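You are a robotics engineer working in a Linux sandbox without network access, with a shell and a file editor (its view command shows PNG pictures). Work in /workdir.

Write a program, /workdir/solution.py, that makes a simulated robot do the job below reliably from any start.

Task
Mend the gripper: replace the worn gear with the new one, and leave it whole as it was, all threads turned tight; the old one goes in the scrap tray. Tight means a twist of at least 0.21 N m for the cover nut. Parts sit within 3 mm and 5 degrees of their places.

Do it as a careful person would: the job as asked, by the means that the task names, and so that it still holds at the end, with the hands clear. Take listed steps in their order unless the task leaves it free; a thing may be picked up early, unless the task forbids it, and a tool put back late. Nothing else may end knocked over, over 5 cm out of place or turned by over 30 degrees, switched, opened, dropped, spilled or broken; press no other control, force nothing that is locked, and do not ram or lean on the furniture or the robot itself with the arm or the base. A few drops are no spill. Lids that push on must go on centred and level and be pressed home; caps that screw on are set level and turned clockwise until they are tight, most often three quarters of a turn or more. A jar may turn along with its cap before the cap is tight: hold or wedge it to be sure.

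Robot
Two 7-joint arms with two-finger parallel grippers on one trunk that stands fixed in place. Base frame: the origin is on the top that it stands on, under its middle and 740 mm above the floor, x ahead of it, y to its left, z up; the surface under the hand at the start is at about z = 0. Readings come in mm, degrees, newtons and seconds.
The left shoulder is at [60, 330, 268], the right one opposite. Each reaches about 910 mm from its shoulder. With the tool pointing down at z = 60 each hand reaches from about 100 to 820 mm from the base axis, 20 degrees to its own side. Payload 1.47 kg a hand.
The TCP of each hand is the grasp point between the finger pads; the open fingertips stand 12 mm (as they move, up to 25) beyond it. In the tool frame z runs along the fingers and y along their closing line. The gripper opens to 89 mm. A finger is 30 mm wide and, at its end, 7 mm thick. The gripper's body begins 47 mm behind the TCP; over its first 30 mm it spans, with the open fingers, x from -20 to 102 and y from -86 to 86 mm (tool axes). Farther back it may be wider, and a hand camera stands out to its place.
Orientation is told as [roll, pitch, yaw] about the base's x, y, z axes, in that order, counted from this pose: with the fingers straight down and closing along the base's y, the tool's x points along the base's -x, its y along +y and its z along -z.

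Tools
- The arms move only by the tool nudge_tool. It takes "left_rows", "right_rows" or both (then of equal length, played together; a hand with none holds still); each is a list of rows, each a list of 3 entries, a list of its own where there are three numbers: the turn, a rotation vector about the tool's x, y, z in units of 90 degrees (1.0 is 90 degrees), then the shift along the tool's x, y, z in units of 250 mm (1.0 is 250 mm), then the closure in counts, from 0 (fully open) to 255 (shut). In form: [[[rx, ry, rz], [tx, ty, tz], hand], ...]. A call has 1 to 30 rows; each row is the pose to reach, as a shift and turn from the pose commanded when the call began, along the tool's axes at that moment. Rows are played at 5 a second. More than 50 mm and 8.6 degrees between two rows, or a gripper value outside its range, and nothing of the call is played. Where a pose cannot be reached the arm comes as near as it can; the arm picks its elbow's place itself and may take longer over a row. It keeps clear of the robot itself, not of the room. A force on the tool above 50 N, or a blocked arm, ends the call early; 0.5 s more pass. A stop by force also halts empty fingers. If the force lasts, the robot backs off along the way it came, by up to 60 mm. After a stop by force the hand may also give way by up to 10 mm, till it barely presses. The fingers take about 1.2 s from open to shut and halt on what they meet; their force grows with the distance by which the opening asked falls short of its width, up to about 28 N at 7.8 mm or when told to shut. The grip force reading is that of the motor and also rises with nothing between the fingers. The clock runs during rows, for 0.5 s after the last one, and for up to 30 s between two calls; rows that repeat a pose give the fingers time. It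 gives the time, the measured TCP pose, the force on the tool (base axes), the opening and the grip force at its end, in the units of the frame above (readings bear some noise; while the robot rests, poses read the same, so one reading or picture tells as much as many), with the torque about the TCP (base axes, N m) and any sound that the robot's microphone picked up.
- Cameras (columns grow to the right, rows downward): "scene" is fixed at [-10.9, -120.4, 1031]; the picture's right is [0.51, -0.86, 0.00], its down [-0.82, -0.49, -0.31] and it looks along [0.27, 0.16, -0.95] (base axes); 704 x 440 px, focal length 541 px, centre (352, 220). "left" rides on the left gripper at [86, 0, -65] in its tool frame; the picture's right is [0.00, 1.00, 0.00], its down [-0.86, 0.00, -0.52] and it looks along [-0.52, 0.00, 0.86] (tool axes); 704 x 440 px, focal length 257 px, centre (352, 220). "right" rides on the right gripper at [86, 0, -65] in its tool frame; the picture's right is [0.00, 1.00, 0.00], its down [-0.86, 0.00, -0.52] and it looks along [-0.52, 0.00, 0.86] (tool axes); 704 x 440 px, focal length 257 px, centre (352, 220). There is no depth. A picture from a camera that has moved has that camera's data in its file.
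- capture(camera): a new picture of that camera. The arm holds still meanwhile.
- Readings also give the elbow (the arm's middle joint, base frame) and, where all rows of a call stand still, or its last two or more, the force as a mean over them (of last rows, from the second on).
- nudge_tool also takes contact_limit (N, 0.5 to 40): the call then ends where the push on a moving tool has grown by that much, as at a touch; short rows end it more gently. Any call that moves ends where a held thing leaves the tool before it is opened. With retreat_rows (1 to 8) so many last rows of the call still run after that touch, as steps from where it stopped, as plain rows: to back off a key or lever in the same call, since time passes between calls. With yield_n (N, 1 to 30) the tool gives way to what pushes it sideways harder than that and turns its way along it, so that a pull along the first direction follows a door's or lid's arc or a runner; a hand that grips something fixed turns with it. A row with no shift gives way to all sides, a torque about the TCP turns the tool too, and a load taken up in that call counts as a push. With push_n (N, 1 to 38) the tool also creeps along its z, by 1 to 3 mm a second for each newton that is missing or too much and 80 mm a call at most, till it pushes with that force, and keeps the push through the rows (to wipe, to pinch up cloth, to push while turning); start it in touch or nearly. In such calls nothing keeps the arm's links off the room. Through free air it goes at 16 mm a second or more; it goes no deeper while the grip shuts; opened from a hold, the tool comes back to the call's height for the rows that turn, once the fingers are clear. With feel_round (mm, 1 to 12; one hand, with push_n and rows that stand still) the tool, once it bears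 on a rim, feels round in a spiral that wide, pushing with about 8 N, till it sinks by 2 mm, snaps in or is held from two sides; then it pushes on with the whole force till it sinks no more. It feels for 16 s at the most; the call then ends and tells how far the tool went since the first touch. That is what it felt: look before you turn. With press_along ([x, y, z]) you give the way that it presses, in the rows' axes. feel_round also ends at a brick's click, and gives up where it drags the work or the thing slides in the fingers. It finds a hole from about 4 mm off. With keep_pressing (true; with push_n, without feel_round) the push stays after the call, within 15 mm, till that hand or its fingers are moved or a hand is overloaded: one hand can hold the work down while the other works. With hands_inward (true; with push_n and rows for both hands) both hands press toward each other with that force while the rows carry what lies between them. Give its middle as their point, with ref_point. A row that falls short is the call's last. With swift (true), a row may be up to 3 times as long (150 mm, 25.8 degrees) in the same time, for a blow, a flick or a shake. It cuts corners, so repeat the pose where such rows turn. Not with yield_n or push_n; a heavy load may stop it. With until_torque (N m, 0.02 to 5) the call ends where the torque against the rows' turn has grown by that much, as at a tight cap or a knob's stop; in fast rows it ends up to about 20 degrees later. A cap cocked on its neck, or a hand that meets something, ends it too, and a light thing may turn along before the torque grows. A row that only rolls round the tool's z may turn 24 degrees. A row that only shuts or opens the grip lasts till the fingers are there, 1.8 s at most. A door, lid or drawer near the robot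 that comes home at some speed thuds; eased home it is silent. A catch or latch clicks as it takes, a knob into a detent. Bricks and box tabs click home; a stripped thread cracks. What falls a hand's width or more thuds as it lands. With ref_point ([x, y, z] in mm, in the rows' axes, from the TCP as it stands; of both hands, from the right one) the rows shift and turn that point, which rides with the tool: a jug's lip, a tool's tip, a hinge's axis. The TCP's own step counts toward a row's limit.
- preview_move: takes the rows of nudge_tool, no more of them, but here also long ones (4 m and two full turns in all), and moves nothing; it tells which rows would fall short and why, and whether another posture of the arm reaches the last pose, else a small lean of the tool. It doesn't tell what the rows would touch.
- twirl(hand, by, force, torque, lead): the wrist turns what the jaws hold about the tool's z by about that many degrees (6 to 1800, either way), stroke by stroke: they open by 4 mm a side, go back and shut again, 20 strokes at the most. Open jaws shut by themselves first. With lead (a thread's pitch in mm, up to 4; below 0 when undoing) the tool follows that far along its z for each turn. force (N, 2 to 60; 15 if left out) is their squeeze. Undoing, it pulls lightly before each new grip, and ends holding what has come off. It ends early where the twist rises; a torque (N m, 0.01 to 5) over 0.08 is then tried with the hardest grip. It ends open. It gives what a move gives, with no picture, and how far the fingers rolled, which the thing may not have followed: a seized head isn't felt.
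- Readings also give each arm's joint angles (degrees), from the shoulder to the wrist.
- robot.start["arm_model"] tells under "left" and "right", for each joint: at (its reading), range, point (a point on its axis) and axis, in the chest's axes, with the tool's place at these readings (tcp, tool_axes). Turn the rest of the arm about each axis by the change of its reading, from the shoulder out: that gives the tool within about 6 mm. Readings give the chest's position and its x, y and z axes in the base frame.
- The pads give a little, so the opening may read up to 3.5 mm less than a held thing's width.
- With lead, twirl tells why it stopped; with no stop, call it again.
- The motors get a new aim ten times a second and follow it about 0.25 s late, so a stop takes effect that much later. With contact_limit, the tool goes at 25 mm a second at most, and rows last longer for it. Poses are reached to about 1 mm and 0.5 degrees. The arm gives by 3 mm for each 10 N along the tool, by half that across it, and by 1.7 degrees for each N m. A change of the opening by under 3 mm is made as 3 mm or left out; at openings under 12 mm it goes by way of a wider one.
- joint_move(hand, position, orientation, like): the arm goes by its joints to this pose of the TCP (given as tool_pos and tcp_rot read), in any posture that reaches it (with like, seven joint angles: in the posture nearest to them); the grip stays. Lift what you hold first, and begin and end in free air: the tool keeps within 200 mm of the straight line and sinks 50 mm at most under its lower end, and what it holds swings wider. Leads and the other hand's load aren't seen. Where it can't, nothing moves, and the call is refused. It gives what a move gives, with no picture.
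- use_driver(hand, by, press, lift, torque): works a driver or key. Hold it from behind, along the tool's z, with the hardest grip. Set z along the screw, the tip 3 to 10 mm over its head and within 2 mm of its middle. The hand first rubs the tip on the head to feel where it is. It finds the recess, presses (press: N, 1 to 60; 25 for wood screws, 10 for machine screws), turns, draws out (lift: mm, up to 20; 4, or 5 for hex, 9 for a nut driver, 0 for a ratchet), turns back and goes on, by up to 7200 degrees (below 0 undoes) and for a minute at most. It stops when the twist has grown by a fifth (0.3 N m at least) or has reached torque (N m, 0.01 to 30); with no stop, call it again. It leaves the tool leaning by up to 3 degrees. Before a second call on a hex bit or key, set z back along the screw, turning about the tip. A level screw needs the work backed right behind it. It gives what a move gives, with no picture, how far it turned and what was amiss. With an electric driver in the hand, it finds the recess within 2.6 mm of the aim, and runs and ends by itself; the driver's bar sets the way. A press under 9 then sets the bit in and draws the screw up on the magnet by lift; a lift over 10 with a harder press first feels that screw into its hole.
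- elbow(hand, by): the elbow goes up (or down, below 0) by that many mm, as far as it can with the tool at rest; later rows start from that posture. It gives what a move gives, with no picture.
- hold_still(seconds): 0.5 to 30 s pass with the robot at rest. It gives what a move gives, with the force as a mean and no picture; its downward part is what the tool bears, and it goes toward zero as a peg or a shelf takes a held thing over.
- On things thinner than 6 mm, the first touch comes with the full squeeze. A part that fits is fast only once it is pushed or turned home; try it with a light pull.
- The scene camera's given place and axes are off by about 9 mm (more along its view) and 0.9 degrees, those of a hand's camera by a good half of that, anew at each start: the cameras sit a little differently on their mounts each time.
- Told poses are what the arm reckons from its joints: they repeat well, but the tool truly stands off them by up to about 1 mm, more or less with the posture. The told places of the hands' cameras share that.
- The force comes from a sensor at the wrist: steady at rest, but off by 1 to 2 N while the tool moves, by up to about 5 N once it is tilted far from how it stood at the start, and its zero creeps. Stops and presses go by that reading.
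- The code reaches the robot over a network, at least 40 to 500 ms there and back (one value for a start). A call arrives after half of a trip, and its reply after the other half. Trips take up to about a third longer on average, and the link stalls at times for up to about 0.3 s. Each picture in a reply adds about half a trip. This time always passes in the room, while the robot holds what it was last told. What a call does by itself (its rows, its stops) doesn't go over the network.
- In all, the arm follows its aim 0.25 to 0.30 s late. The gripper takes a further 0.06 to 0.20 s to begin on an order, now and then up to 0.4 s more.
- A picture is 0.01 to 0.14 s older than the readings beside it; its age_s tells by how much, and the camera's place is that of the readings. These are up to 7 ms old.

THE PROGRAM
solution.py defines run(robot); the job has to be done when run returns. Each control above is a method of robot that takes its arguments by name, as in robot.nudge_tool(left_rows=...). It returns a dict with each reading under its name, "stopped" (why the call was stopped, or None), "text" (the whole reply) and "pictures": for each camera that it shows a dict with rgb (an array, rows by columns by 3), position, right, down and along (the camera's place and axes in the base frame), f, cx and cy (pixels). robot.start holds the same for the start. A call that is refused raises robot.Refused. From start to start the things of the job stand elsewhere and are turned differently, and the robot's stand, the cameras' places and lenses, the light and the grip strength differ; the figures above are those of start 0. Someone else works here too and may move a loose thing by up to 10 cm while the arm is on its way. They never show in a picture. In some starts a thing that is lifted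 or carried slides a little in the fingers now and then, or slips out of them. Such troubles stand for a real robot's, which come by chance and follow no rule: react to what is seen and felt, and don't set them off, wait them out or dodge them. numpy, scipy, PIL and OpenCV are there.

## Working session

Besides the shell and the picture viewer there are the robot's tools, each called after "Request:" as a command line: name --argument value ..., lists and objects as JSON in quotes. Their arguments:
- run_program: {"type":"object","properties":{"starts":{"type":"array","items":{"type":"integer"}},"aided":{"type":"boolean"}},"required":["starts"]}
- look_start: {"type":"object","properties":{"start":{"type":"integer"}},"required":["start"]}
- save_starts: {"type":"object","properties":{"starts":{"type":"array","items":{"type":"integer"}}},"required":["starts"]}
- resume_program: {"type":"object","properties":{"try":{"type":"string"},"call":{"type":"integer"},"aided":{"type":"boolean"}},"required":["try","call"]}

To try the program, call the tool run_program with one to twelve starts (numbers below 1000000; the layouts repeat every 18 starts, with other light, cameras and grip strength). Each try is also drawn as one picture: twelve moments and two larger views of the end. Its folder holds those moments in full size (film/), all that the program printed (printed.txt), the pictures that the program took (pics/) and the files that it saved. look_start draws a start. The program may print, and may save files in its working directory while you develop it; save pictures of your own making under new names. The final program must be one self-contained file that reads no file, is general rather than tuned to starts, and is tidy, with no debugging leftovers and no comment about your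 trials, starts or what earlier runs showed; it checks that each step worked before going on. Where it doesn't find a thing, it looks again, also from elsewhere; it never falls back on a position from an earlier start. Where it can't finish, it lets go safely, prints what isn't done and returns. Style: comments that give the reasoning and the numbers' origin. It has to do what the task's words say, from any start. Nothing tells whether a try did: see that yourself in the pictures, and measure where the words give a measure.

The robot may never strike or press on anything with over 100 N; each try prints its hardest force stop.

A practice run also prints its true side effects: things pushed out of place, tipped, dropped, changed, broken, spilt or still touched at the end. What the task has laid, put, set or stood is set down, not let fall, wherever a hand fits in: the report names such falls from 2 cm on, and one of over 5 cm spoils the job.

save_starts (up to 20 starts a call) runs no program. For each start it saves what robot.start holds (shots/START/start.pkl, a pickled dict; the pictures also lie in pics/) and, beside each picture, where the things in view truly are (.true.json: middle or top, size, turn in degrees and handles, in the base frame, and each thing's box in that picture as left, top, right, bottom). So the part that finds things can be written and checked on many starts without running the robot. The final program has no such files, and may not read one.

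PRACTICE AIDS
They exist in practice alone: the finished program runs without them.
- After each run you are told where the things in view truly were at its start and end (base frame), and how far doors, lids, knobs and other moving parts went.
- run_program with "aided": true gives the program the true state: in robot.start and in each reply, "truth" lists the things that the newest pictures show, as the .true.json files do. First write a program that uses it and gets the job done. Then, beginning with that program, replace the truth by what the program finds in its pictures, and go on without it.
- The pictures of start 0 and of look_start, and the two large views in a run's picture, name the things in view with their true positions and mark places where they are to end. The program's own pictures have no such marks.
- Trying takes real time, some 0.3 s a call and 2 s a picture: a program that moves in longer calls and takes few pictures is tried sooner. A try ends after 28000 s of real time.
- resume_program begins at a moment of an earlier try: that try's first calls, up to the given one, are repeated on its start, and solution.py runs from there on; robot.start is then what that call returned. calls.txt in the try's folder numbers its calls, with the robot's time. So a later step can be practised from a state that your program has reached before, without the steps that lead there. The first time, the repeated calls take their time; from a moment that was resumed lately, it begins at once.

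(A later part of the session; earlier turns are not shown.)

Request:
run_program --starts '[158,159,160,161,162,163,164,165,166,167,168,169]' --aided false

```text
start 158: the program ran to its end; ended at 604 s after 112 calls; force stops 0; side effects: none; picture: runs/068_start158/film.png
truly, at the start (base frame, mm): short jaw middle [316.0, 102.0, 46.0], turned -90.0 degrees; long jaw middle [337.0, 137.0, 46.0], turned -90.0 degrees; new gear middle [268.0, 311.0, 11.0], turned -1.0 degrees; gripper cover middle [375.0, 120.0, 60.0], turned -90.0 degrees; cover nut middle [375.0, 182.0, 63.0], turned -90.0 degrees; cover nut middle [375.0, 58.0, 63.0], turned -90.0 degrees; grip scrap top [335.0, -260.0, 4.0], turned -90.0 degrees; gripper leaflet middle [609.0, 114.0, 133.0], turned -87.0 degrees; scrap tray middle [335.0, -260.0, 15.0], turned -90.0 degrees
truly, at the end (base frame, mm): short jaw middle [316.0, 102.0, 46.0], turned -90.0 degrees; long jaw middle [336.0, 137.0, 46.0], turned -90.0 degrees; new gear middle [326.0, 261.0, 11.0], turned -11.0 degrees; gripper cover middle [351.0, 115.0, 74.0], turned -90.0 degrees; cover nut middle [218.0, 170.0, 8.0], turned 51.0 degrees; cover nut middle [380.0, -20.0, 8.0], turned 109.0 degrees; grip scrap top [335.0, -260.0, 4.0], turned -90.0 degrees; scrap tray middle [335.0, -260.0, 15.0], turned -90.0 degrees
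The first nut has slipped out of the fingers.
The cover has slipped out of the fingers.
Stopped: the cover is not to be found. Not done: take off the cover, scrap the worn gear, put in the new gear, check the jaws, put on the cover, screw on the first nut, screw on the second nut.

start 159: the program ran to its end; ended at 1174 s after 228 calls; force stops 0; side effects: none; picture: runs/068_start159/film.png
truly, at the start (base frame, mm): short jaw middle [216.0, 152.0, 46.0], turned -90.0 degrees; long jaw middle [237.0, 187.0, 46.0], turned -90.0 degrees; new gear middle [253.0, 401.0, 11.0], turned 114.0 degrees; gripper cover middle [275.0, 170.0, 60.0], turned -90.0 degrees; cover nut middle [275.0, 232.0, 63.0], turned -90.0 degrees; cover nut middle [275.0, 108.0, 63.0], turned -90.0 degrees; grip scrap top [235.0, -210.0, 4.0], turned -90.0 degrees; gripper leaflet middle [516.0, 267.0, 133.0], turned -82.0 degrees
truly, at the end (base frame, mm): short jaw middle [216.0, 152.0, 46.0], turned -90.0 degrees; long jaw middle [237.0, 187.0, 46.0], turned -90.0 degrees; new gear middle [275.0, 169.0, 50.0], turned 60.0 degrees; gripper cover middle [275.0, 169.0, 60.0], turned -90.0 degrees; cover nut middle [275.0, 232.0, 62.0], turned 75.0 degrees; cover nut middle [275.0, 108.0, 62.0], turned 109.0 degrees; worn gear middle [237.0, -215.0, 15.0], turned -122.0 degrees; grip scrap top [235.0, -210.0, 4.0], turned -90.0 degrees; gripper leaflet middle [516.0, 267.0, 133.0], turned -82.0 degrees

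start 160: the program ran to its end; ended at 1081 s after 211 calls; force stops 0; side effects: none; picture: runs/068_start160/film.png
truly, at the start (base frame, mm): short jaw middle [316.0, 103.0, 46.0], turned -90.0 degrees; long jaw middle [336.0, 137.0, 46.0], turned -90.0 degrees; new gear middle [446.0, 615.0, 11.0], turned -159.0 degrees; gripper cover middle [375.0, 120.0, 60.0], turned -90.0 degrees; cover nut middle [375.0, 182.0, 63.0], turned -90.0 degrees; cover nut middle [375.0, 58.0, 63.0], turned -90.0 degrees; grip scrap top [335.0, -260.0, 4.0], turned -90.0 degrees; gripper leaflet middle [609.0, 77.0, 133.0], turned -102.0 degrees; scrap tray middle [335.0, -260.0, 15.0], turned -90.0 degrees
truly, at the end (base frame, mm): short jaw middle [316.0, 103.0, 46.0], turned -90.0 degrees; long jaw middle [337.0, 137.0, 46.0], turned -90.0 degrees; new gear middle [375.0, 120.0, 50.0], turned -151.0 degrees; gripper cover middle [375.0, 120.0, 60.0], turned -90.0 degrees; cover nut middle [375.0, 182.0, 62.0], turned 67.0 degrees; cover nut middle [375.0, 58.0, 62.0], turned -37.0 degrees; worn gear middle [335.0, -260.0, 15.0], turned -130.0 degrees; grip scrap top [335.0, -260.0, 4.0], turned -90.0 degrees; gripper leaflet middle [609.0, 77.0, 133.0], turned -102.0 degrees

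start 161: the program ran to its end; ended at 1110 s after 213 calls; force stops 0; side effects: none; picture: runs/068_start161/film.png
truly, at the start (base frame, mm): short jaw middle [216.0, 102.0, 46.0], turned -90.0 degrees; long jaw middle [237.0, 137.0, 46.0], turned -90.0 degrees; new gear middle [208.0, 364.0, 11.0], turned -133.0 degrees; gripper cover middle [275.0, 120.0, 60.0], turned -90.0 degrees; cover nut middle [275.0, 182.0, 63.0], turned -90.0 degrees; cover nut middle [275.0, 58.0, 63.0], turned -90.0 degrees; grip scrap top [235.0, -260.0, 4.0], turned -90.0 degrees; gripper leaflet middle [544.0, -6.0, 133.0], turned -89.0 degrees; scrap tray middle [235.0, -260.0, 15.0], turned -90.0 degrees
truly, at the end (base frame, mm): short jaw middle [216.0, 102.0, 46.0], turned -90.0 degrees; long jaw middle [237.0, 137.0, 46.0], turned -90.0 degrees; new gear middle [275.0, 120.0, 50.0], turned -120.0 degrees; gripper cover middle [275.0, 120.0, 60.0], turned -91.0 degrees; cover nut middle [275.0, 182.0, 62.0], turned 42.0 degrees; cover nut middle [275.0, 58.0, 62.0], turned -49.0 degrees; worn gear middle [236.0, -259.0, 15.0], turned -131.0 degrees; grip scrap top [235.0, -260.0, 4.0], turned -90.0 degrees; gripper leaflet middle [544.0, -6.0, 133.0], turned -89.0 degrees
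The second nut has slipped out of the fingers.

start 162: the program ran to its end; ended at 1089 s after 205 calls; force stops 0; side effects: none; picture: runs/068_start162/film.png
truly, at the start (base frame, mm): short jaw middle [316.0, 103.0, 46.0], turned -90.0 degrees; long jaw middle [336.0, 137.0, 46.0], turned -90.0 degrees; new gear middle [202.0, 304.0, 11.0], turned -178.0 degrees; gripper cover middle [375.0, 120.0, 60.0], turned -90.0 degrees; cover nut middle [375.0, 182.0, 63.0], turned -90.0 degrees; cover nut middle [375.0, 58.0, 63.0], turned -90.0 degrees; grip scrap top [335.0, -260.0, 4.0], turned -90.0 degrees; gripper leaflet middle [608.0, 202.0, 133.0], turned -84.0 degrees; scrap tray middle [335.0, -260.0, 15.0], turned -90.0 degrees
truly, at the end (base frame, mm): short jaw middle [316.0, 103.0, 46.0], turned -90.0 degrees; long jaw middle [337.0, 138.0, 46.0], turned -90.0 degrees; new gear middle [375.0, 120.0, 50.0], turned -151.0 degrees; gripper cover middle [375.0, 120.0, 60.0], turned -90.0 degrees; cover nut middle [375.0, 182.0, 62.0], turned -175.0 degrees; cover nut middle [375.0, 58.0, 62.0], turned -15.0 degrees; worn gear middle [335.0, -260.0, 15.0], turned -130.0 degrees; grip scrap top [335.0, -260.0, 4.0], turned -90.0 degrees; gripper leaflet middle [608.0, 202.0, 133.0], turned -84.0 degrees

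start 163: the program ran to its end; ended at 1140 s after 232 calls; force stops 0; side effects: none; picture: runs/068_start163/film.png
truly, at the start (base frame, mm): short jaw middle [292.0, -128.0, 46.0], turned -45.0 degrees; long jaw middle [282.0, -89.0, 46.0], turned -45.0 degrees; new gear middle [153.0, 227.0, 11.0], turned 8.0 degrees; gripper cover middle [322.0, -74.0, 60.0], turned -45.0 degrees; cover nut middle [278.0, -30.0, 63.0], turned -45.0 degrees; cover nut middle [366.0, -118.0, 63.0], turned -45.0 degrees; grip scrap top [562.0, -371.0, 4.0], turned -45.0 degrees; scrap tray middle [562.0, -371.0, 15.0], turned -45.0 degrees; gripper leaflet middle [566.0, 13.0, 133.0], turned -58.0 degrees
truly, at the end (base frame, mm): short jaw middle [292.0, -128.0, 46.0], turned -45.0 degrees; long jaw middle [282.0, -89.0, 46.0], turned -45.0 degrees; new gear middle [322.0, -74.0, 50.0], turned -47.0 degrees; gripper cover middle [322.0, -74.0, 60.0], turned -45.0 degrees; cover nut middle [278.0, -30.0, 62.0], turned 22.0 degrees; cover nut middle [366.0, -118.0, 62.0], turned 28.0 degrees; worn gear middle [562.0, -371.0, 15.0], turned -94.0 degrees; grip scrap top [562.0, -371.0, 4.0], turned -45.0 degrees; gripper leaflet middle [566.0, 13.0, 133.0], turned -58.0 degrees

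start 164: the program ran to its end; ended at 1073 s after 217 calls; force stops 0; side effects: none; picture: runs/068_start164/film.png
truly, at the start (base frame, mm): short jaw middle [216.0, 103.0, 46.0], turned -90.0 degrees; long jaw middle [236.0, 137.0, 46.0], turned -90.0 degrees; new gear middle [284.0, 369.0, 11.0], turned 107.0 degrees; gripper cover middle [275.0, 120.0, 60.0], turned -90.0 degrees; cover nut middle [275.0, 182.0, 63.0], turned -90.0 degrees; cover nut middle [275.0, 58.0, 63.0], turned -90.0 degrees; grip scrap top [235.0, -260.0, 4.0], turned -90.0 degrees; gripper leaflet middle [512.0, 87.0, 133.0], turned -88.0 degrees
truly, at the end (base frame, mm): short jaw middle [216.0, 102.0, 46.0], turned -90.0 degrees; long jaw middle [236.0, 137.0, 46.0], turned -90.0 degrees; new gear middle [275.0, 120.0, 50.0], turned 120.0 degrees; gripper cover middle [275.0, 121.0, 60.0], turned -90.0 degrees; cover nut middle [275.0, 182.0, 62.0], turned -58.0 degrees; cover nut middle [275.0, 58.0, 62.0], turned -48.0 degrees; worn gear middle [236.0, -258.0, 15.0], turned -131.0 degrees; grip scrap top [235.0, -260.0, 4.0], turned -90.0 degrees; gripper leaflet middle [512.0, 87.0, 133.0], turned -88.0 degrees

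start 165: the program ran to its end; ended at 909 s after 261 calls; force stops 0; side effects: none; picture: runs/068_start165/film.png
truly, at the start (base frame, mm): short jaw middle [216.0, 103.0, 46.0], turned -90.0 degrees; long jaw middle [236.0, 137.0, 46.0], turned -90.0 degrees; new gear middle [361.0, 267.0, 11.0], turned -174.0 degrees; gripper cover middle [275.0, 120.0, 60.0], turned -90.0 degrees; cover nut middle [275.0, 182.0, 63.0], turned -90.0 degrees; cover nut middle [275.0, 58.0, 63.0], turned -90.0 degrees; grip scrap top [235.0, -260.0, 4.0], turned -90.0 degrees; gripper leaflet middle [558.0, 19.0, 133.0], turned -88.0 degrees; scrap tray middle [235.0, -260.0, 15.0], turned -90.0 degrees
truly, at the end (base frame, mm): short jaw middle [216.0, 103.0, 46.0], turned -90.0 degrees; long jaw middle [236.0, 137.0, 46.0], turned -90.0 degrees; new gear middle [275.0, 120.0, 50.0], turned 179.0 degrees; gripper cover middle [275.0, 120.0, 60.0], turned -90.0 degrees; cover nut middle [274.0, 261.0, 8.0], turned 68.0 degrees; cover nut middle [275.0, 58.0, 69.0], turned 97.0 degrees; worn gear middle [236.0, -260.0, 15.0], turned -131.0 degrees; grip scrap top [235.0, -260.0, 4.0], turned -90.0 degrees; gripper leaflet middle [558.0, 19.0, 133.0], turned -88.0 degrees; scrap tray middle [235.0, -260.0, 15.0], turned -90.0 degrees
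The new gear has slipped out of the fingers.
The first nut has slipped out of the fingers.
The first nut has slipped out of the fingers.
Stopped: the first nut is stuck. Not done: screw on the first nut, screw on the second nut.

start 166: the program ran to its end; ended at 1145 s after 208 calls; force stops 0; side effects: none; picture: runs/068_start166/film.png
truly, at the start (base frame, mm): short jaw middle [216.0, 102.0, 46.0], turned -90.0 degrees; long jaw middle [237.0, 137.0, 46.0], turned -90.0 degrees; new gear middle [322.0, 532.0, 11.0], turned -122.0 degrees; gripper cover middle [275.0, 120.0, 60.0], turned -90.0 degrees; cover nut middle [275.0, 182.0, 63.0], turned -90.0 degrees; cover nut middle [275.0, 58.0, 63.0], turned -90.0 degrees; grip scrap top [235.0, -260.0, 4.0], turned -90.0 degrees; gripper leaflet middle [527.0, 45.0, 133.0], turned -92.0 degrees
truly, at the end (base frame, mm): short jaw middle [216.0, 102.0, 46.0], turned -90.0 degrees; long jaw middle [237.0, 137.0, 46.0], turned -90.0 degrees; new gear middle [275.0, 120.0, 50.0], turned -90.0 degrees; gripper cover middle [275.0, 120.0, 60.0], turned -90.0 degrees; cover nut middle [275.0, 182.0, 62.0], turned -164.0 degrees; cover nut middle [275.0, 58.0, 62.0], turned -44.0 degrees; worn gear middle [238.0, -259.0, 15.0], turned -131.0 degrees; grip scrap top [235.0, -260.0, 4.0], turned -90.0 degrees; gripper leaflet middle [527.0, 45.0, 133.0], turned -92.0 degrees

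start 167: the program ran to its end; ended at 1206 s after 250 calls; force stops 0; side effects: none; picture: runs/068_start167/film.png
truly, at the start (base frame, mm): short jaw middle [216.0, 103.0, 46.0], turned -90.0 degrees; long jaw middle [236.0, 137.0, 46.0], turned -90.0 degrees; new gear middle [332.0, 354.0, 11.0], turned 125.0 degrees; gripper cover middle [275.0, 120.0, 60.0], turned -90.0 degrees; cover nut middle [275.0, 182.0, 63.0], turned -90.0 degrees; cover nut middle [275.0, 58.0, 63.0], turned -90.0 degrees; grip scrap top [235.0, -260.0, 4.0], turned -90.0 degrees; gripper leaflet middle [551.0, 1.0, 133.0], turned -93.0 degrees
truly, at the end (base frame, mm): short jaw middle [216.0, 103.0, 46.0], turned -90.0 degrees; long jaw middle [237.0, 137.0, 46.0], turned -90.0 degrees; new gear middle [275.0, 120.0, 50.0], turned -121.0 degrees; gripper cover middle [275.0, 121.0, 60.0], turned -90.0 degrees; cover nut middle [275.0, 182.0, 62.0], turned 78.0 degrees; cover nut middle [275.0, 58.0, 62.0], turned -38.0 degrees; worn gear middle [233.0, -258.0, 15.0], turned -122.0 degrees; grip scrap top [235.0, -260.0, 4.0], turned -90.0 degrees; gripper leaflet middle [551.0, 1.0, 133.0], turned -93.0 degrees
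The new gear has slipped out of the fingers.
The cover has slipped out of the fingers.

start 168: the program ran to its end; ended at 1173 s after 234 calls; force stops 0; side effects: none; picture: runs/068_start168/film.png
truly, at the start (base frame, mm): short jaw middle [216.0, 102.0, 46.0], turned -90.0 degrees; long jaw middle [237.0, 137.0, 46.0], turned -90.0 degrees; new gear middle [265.0, 478.0, 11.0], turned -93.0 degrees; gripper cover middle [275.0, 120.0, 60.0], turned -90.0 degrees; cover nut middle [275.0, 182.0, 63.0], turned -90.0 degrees; cover nut middle [275.0, 58.0, 63.0], turned -90.0 degrees; grip scrap top [235.0, -260.0, 4.0], turned -90.0 degrees; gripper leaflet middle [513.0, 62.0, 133.0], turned -81.0 degrees
truly, at the end (base frame, mm): short jaw middle [216.0, 102.0, 46.0], turned -90.0 degrees; long jaw middle [237.0, 137.0, 46.0], turned -90.0 degrees; new gear middle [275.0, 120.0, 50.0], turned -30.0 degrees; gripper cover middle [275.0, 120.0, 60.0], turned -90.0 degrees; cover nut middle [275.0, 182.0, 62.0], turned 114.0 degrees; cover nut middle [275.0, 58.0, 62.0], turned -52.0 degrees; worn gear middle [237.0, -260.0, 15.0], turned -131.0 degrees; grip scrap top [235.0, -260.0, 4.0], turned -90.0 degrees; gripper leaflet middle [513.0, 62.0, 133.0], turned -81.0 degrees

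start 169: the program ran to its end; ended at 1059 s after 206 calls; force stops 0; side effects: none; picture: runs/068_start169/film.png
truly, at the start (base frame, mm): short jaw middle [216.0, 102.0, 46.0], turned -90.0 degrees; long jaw middle [237.0, 137.0, 46.0], turned -90.0 degrees; new gear middle [244.0, 457.0, 11.0], turned -163.0 degrees; gripper cover middle [275.0, 120.0, 60.0], turned -90.0 degrees; cover nut middle [275.0, 182.0, 63.0], turned -90.0 degrees; cover nut middle [275.0, 58.0, 63.0], turned -90.0 degrees; grip scrap top [235.0, -260.0, 4.0], turned -90.0 degrees; gripper leaflet middle [512.0, -12.0, 133.0], turned -101.0 degrees
truly, at the end (base frame, mm): short jaw middle [216.0, 102.0, 46.0], turned -90.0 degrees; long jaw middle [237.0, 137.0, 46.0], turned -90.0 degrees; new gear middle [275.0, 120.0, 50.0], turned 179.0 degrees; gripper cover middle [275.0, 120.0, 60.0], turned -90.0 degrees; cover nut middle [275.0, 182.0, 62.0], turned 84.0 degrees; cover nut middle [275.0, 58.0, 62.0], turned -47.0 degrees; worn gear middle [236.0, -259.0, 15.0], turned -130.0 degrees; grip scrap top [235.0, -260.0, 4.0], turned -90.0 degrees; gripper leaflet middle [512.0, -12.0, 133.0], turned -101.0 degrees
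```

```bash
cd /workdir/runs; cat 068_start158/printed.txt; tail -n 22 068_start158/calls.txt | cut -c1-220; echo; cat 068_start165/printed.txt; tail -n 50 068_start165/calls.txt | cut -c1-200; ls 068_start158/pics | tail -n 24; ls 068_start165/pics | tail -n 30
```

```text
The first nut has slipped out of the fingers.
The cover has slipped out of the fingers.
Stopped: the cover is not to be found. Not done: take off the cover, scrap the worn gear, put in the new gear, check the jaws, put on the cover, screw on the first nut, screw on the second nut.
91 547.2 s nudge_tool
92 549.4 s nudge_tool
93 551.0 s nudge_tool
94 554.2 s nudge_tool
95 556.2 s nudge_tool
96 561.6 s nudge_tool
97 562.7 s nudge_tool
98 564.9 s nudge_tool
99 566.4 s nudge_tool
100 568.8 s nudge_tool
101 568.9 s capture
102 572.1 s nudge_tool
103 572.1 s capture
104 575.3 s nudge_tool
105 575.4 s capture
106 592.3 s nudge_tool
107 597.3 s nudge_tool
108 597.4 s capture
109 600.4 s nudge_tool
110 600.5 s capture
111 603.7 s nudge_tool
112 603.8 s capture

The new gear has slipped out of the fingers.
The first nut has slipped out of the fingers.
The first nut has slipped out of the fingers.
Stopped: the first nut is stuck. Not done: screw on the first nut, screw on the second nut.
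212 787.8 s capture
213 791.1 s nudge_tool
214 791.2 s capture
215 794.6 s nudge_tool
216 794.7 s capture
217 803.0 s nudge_tool
218 803.1 s capture
219 806.2 s nudge_tool
220 806.4 s capture
221 809.7 s nudge_tool
222 809.9 s capture
223 814.5 s nudge_tool
224 820.2 s nudge_tool
225 822.5 s nudge_tool
226 826.8 s nudge_tool
227 828.9 s nudge_tool
228 831.0 s nudge_tool
229 836.7 s nudge_tool
230 839.6 s nudge_tool
231 842.3 s nudge_tool
232 846.5 s nudge_tool
233 848.0 s nudge_tool
234 849.9 s nudge_tool
235 852.6 s nudge_tool
236 854.3 s nudge_tool
237 855.9 s nudge_tool
238 861.4 s nudge_tool
239 861.5 s capture
240 864.8 s nudge_tool
241 865.0 s capture
242 868.3 s nudge_tool
243 868.4 s capture
244 873.4 s nudge_tool
245 873.6 s capture
246 875.5 s nudge_tool
247 876.6 s nudge_tool
248 881.1 s nudge_tool
249 882.8 s nudge_tool
250 884.5 s nudge_tool
251 888.2 s nudge_tool
252 888.4 s capture
253 889.9 s nudge_tool
254 890.9 s nudge_tool
255 892.0 s nudge_tool
256 894.0 s nudge_tool
257 902.2 s nudge_tool
258 903.5 s nudge_tool
259 904.8 s nudge_tool
260 906.3 s nudge_tool
261 908.8 s nudge_tool
038_left.json
038_left.png
041_left.json
041_left.png
043_left.json
043_left.png
087_right.json
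087_right.png
089_right.json
089_right.png
091_right.json
091_right.png
125_right.json
125_right.png
127_right.json
127_right.png
129_right.json
129_right.png
133_right.json
133_right.png
135_right.json
135_right.png
137_right.json
137_right.png
221_right.json
221_right.png
223_right.json
223_right.png
225_right.json
225_right.png
227_right.json
227_right.png
243_right.json
243_right.png
245_right.json
245_right.png
247_right.json
247_right.png
250_right.json
250_right.png
252_right.json
252_right.png
254_right.json
254_right.png
272_right.json
272_right.png
274_right.json
274_right.png
276_right.json
276_right.png
278_right.json
278_right.png
285_right.json
285_right.png
```

View /workdir/runs/068_start158/film.png

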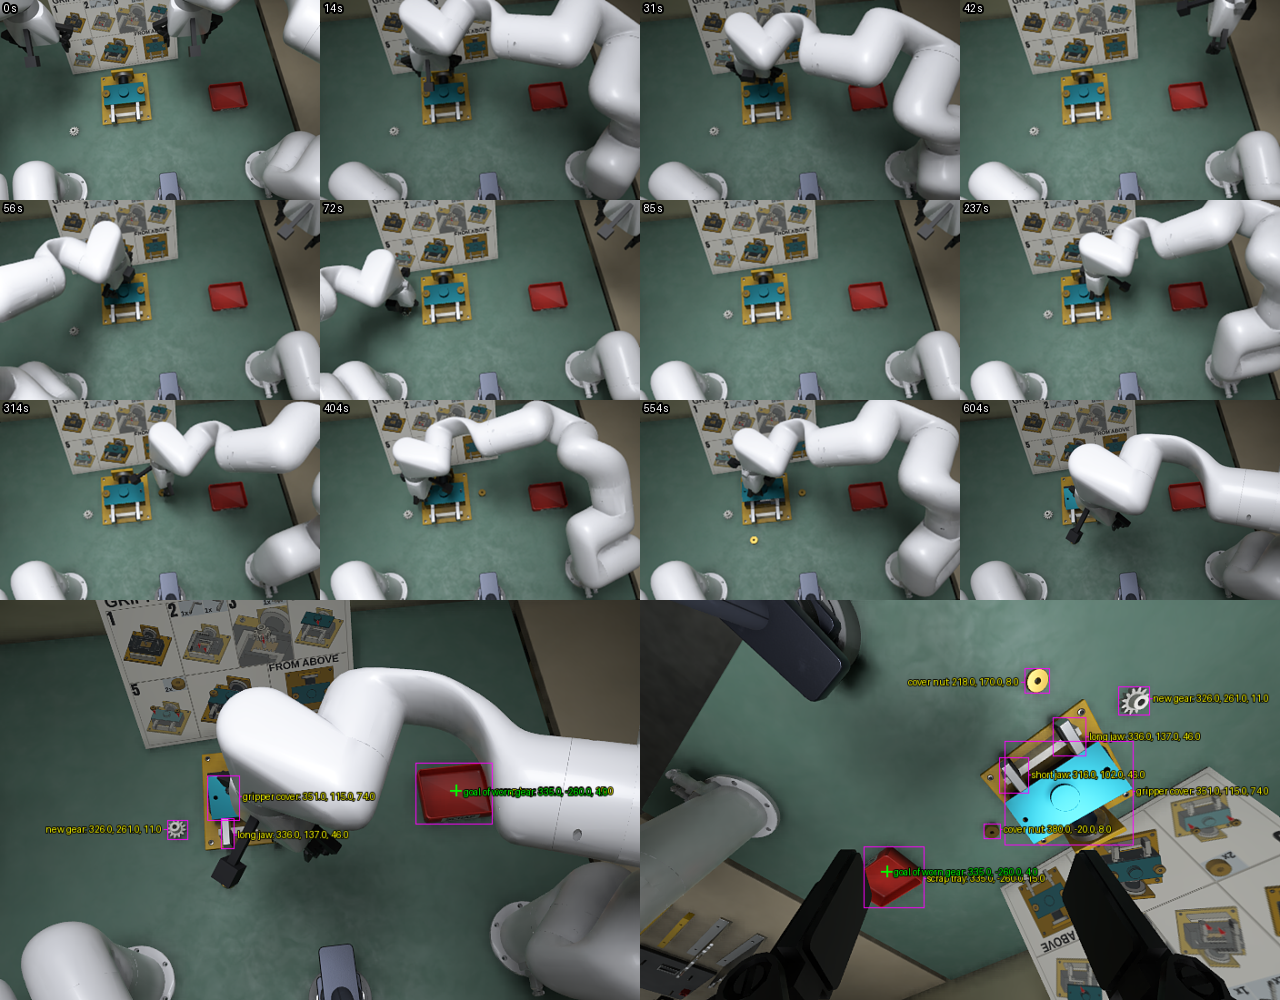

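View /workdir/runs/068_start165/film.png

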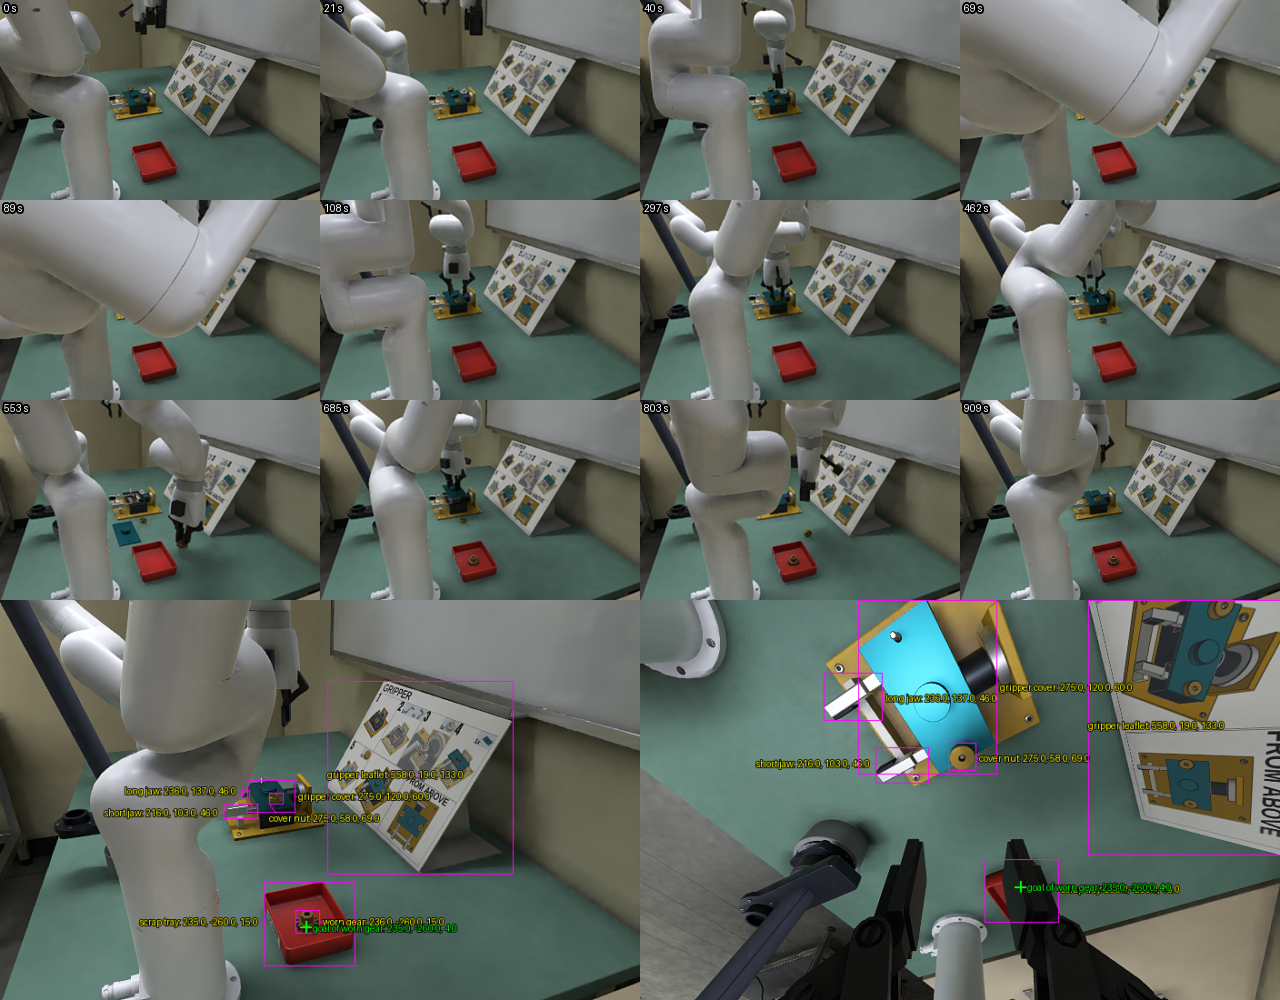

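```bash
cd /workdir; md5sum solution.py; grep -c slipped runs/068_start*/printed.txt; grep -n -B8 -A3 "is stuck" solution.py | head -60; grep -n -E "open\(|pickle|truth|\.save\(|imwrite" solution.py
```

```text
ecc91d0bf406d67cd70afd56021ddcf9  solution.py
runs/068_start158/printed.txt:2
runs/068_start159/printed.txt:0
runs/068_start160/printed.txt:0
runs/068_start161/printed.txt:1
runs/068_start162/printed.txt:0
runs/068_start163/printed.txt:0
runs/068_start164/printed.txt:0
runs/068_start165/printed.txt:3
runs/068_start166/printed.txt:0
runs/068_start167/printed.txt:2
runs/068_start168/printed.txt:0
runs/068_start169/printed.txt:0
1133-                self.put_aside(hand, lean)
1134-        if hand is self.helper:
1135-            self.rest(hand)
1136-
1137-    def lift_out(self, hand):
1138-        """Straight up till the held part is off its pin or studs, and gently: it may bind."""
1139-        rise = CARRY_HIGH - self.held_pose(hand)[2]
1140-        if rise > 2 and hand.shift(rise, step=3, contact_limit=15):
1141:            raise GiveUp(f"the {hand.held.name} is stuck")
1142-
1143-    def carry(self, hand, spot, yaw, lean=0.0):
1144-        """Takes the held part over that spot, no higher than it must be, lest it fall far."""
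621:    def open(self, opening):
1086:        hand.open(part.width + 20)
1105:        hand.open(part.width + 20)
1201:            hand.open(FULL_OPENING)
1338:        hand.open(nut.width + 15)
1370:        hand.open(FULL_OPENING)
1498:                    hand.open(min(hand.opening + 15, FULL_OPENING))
```

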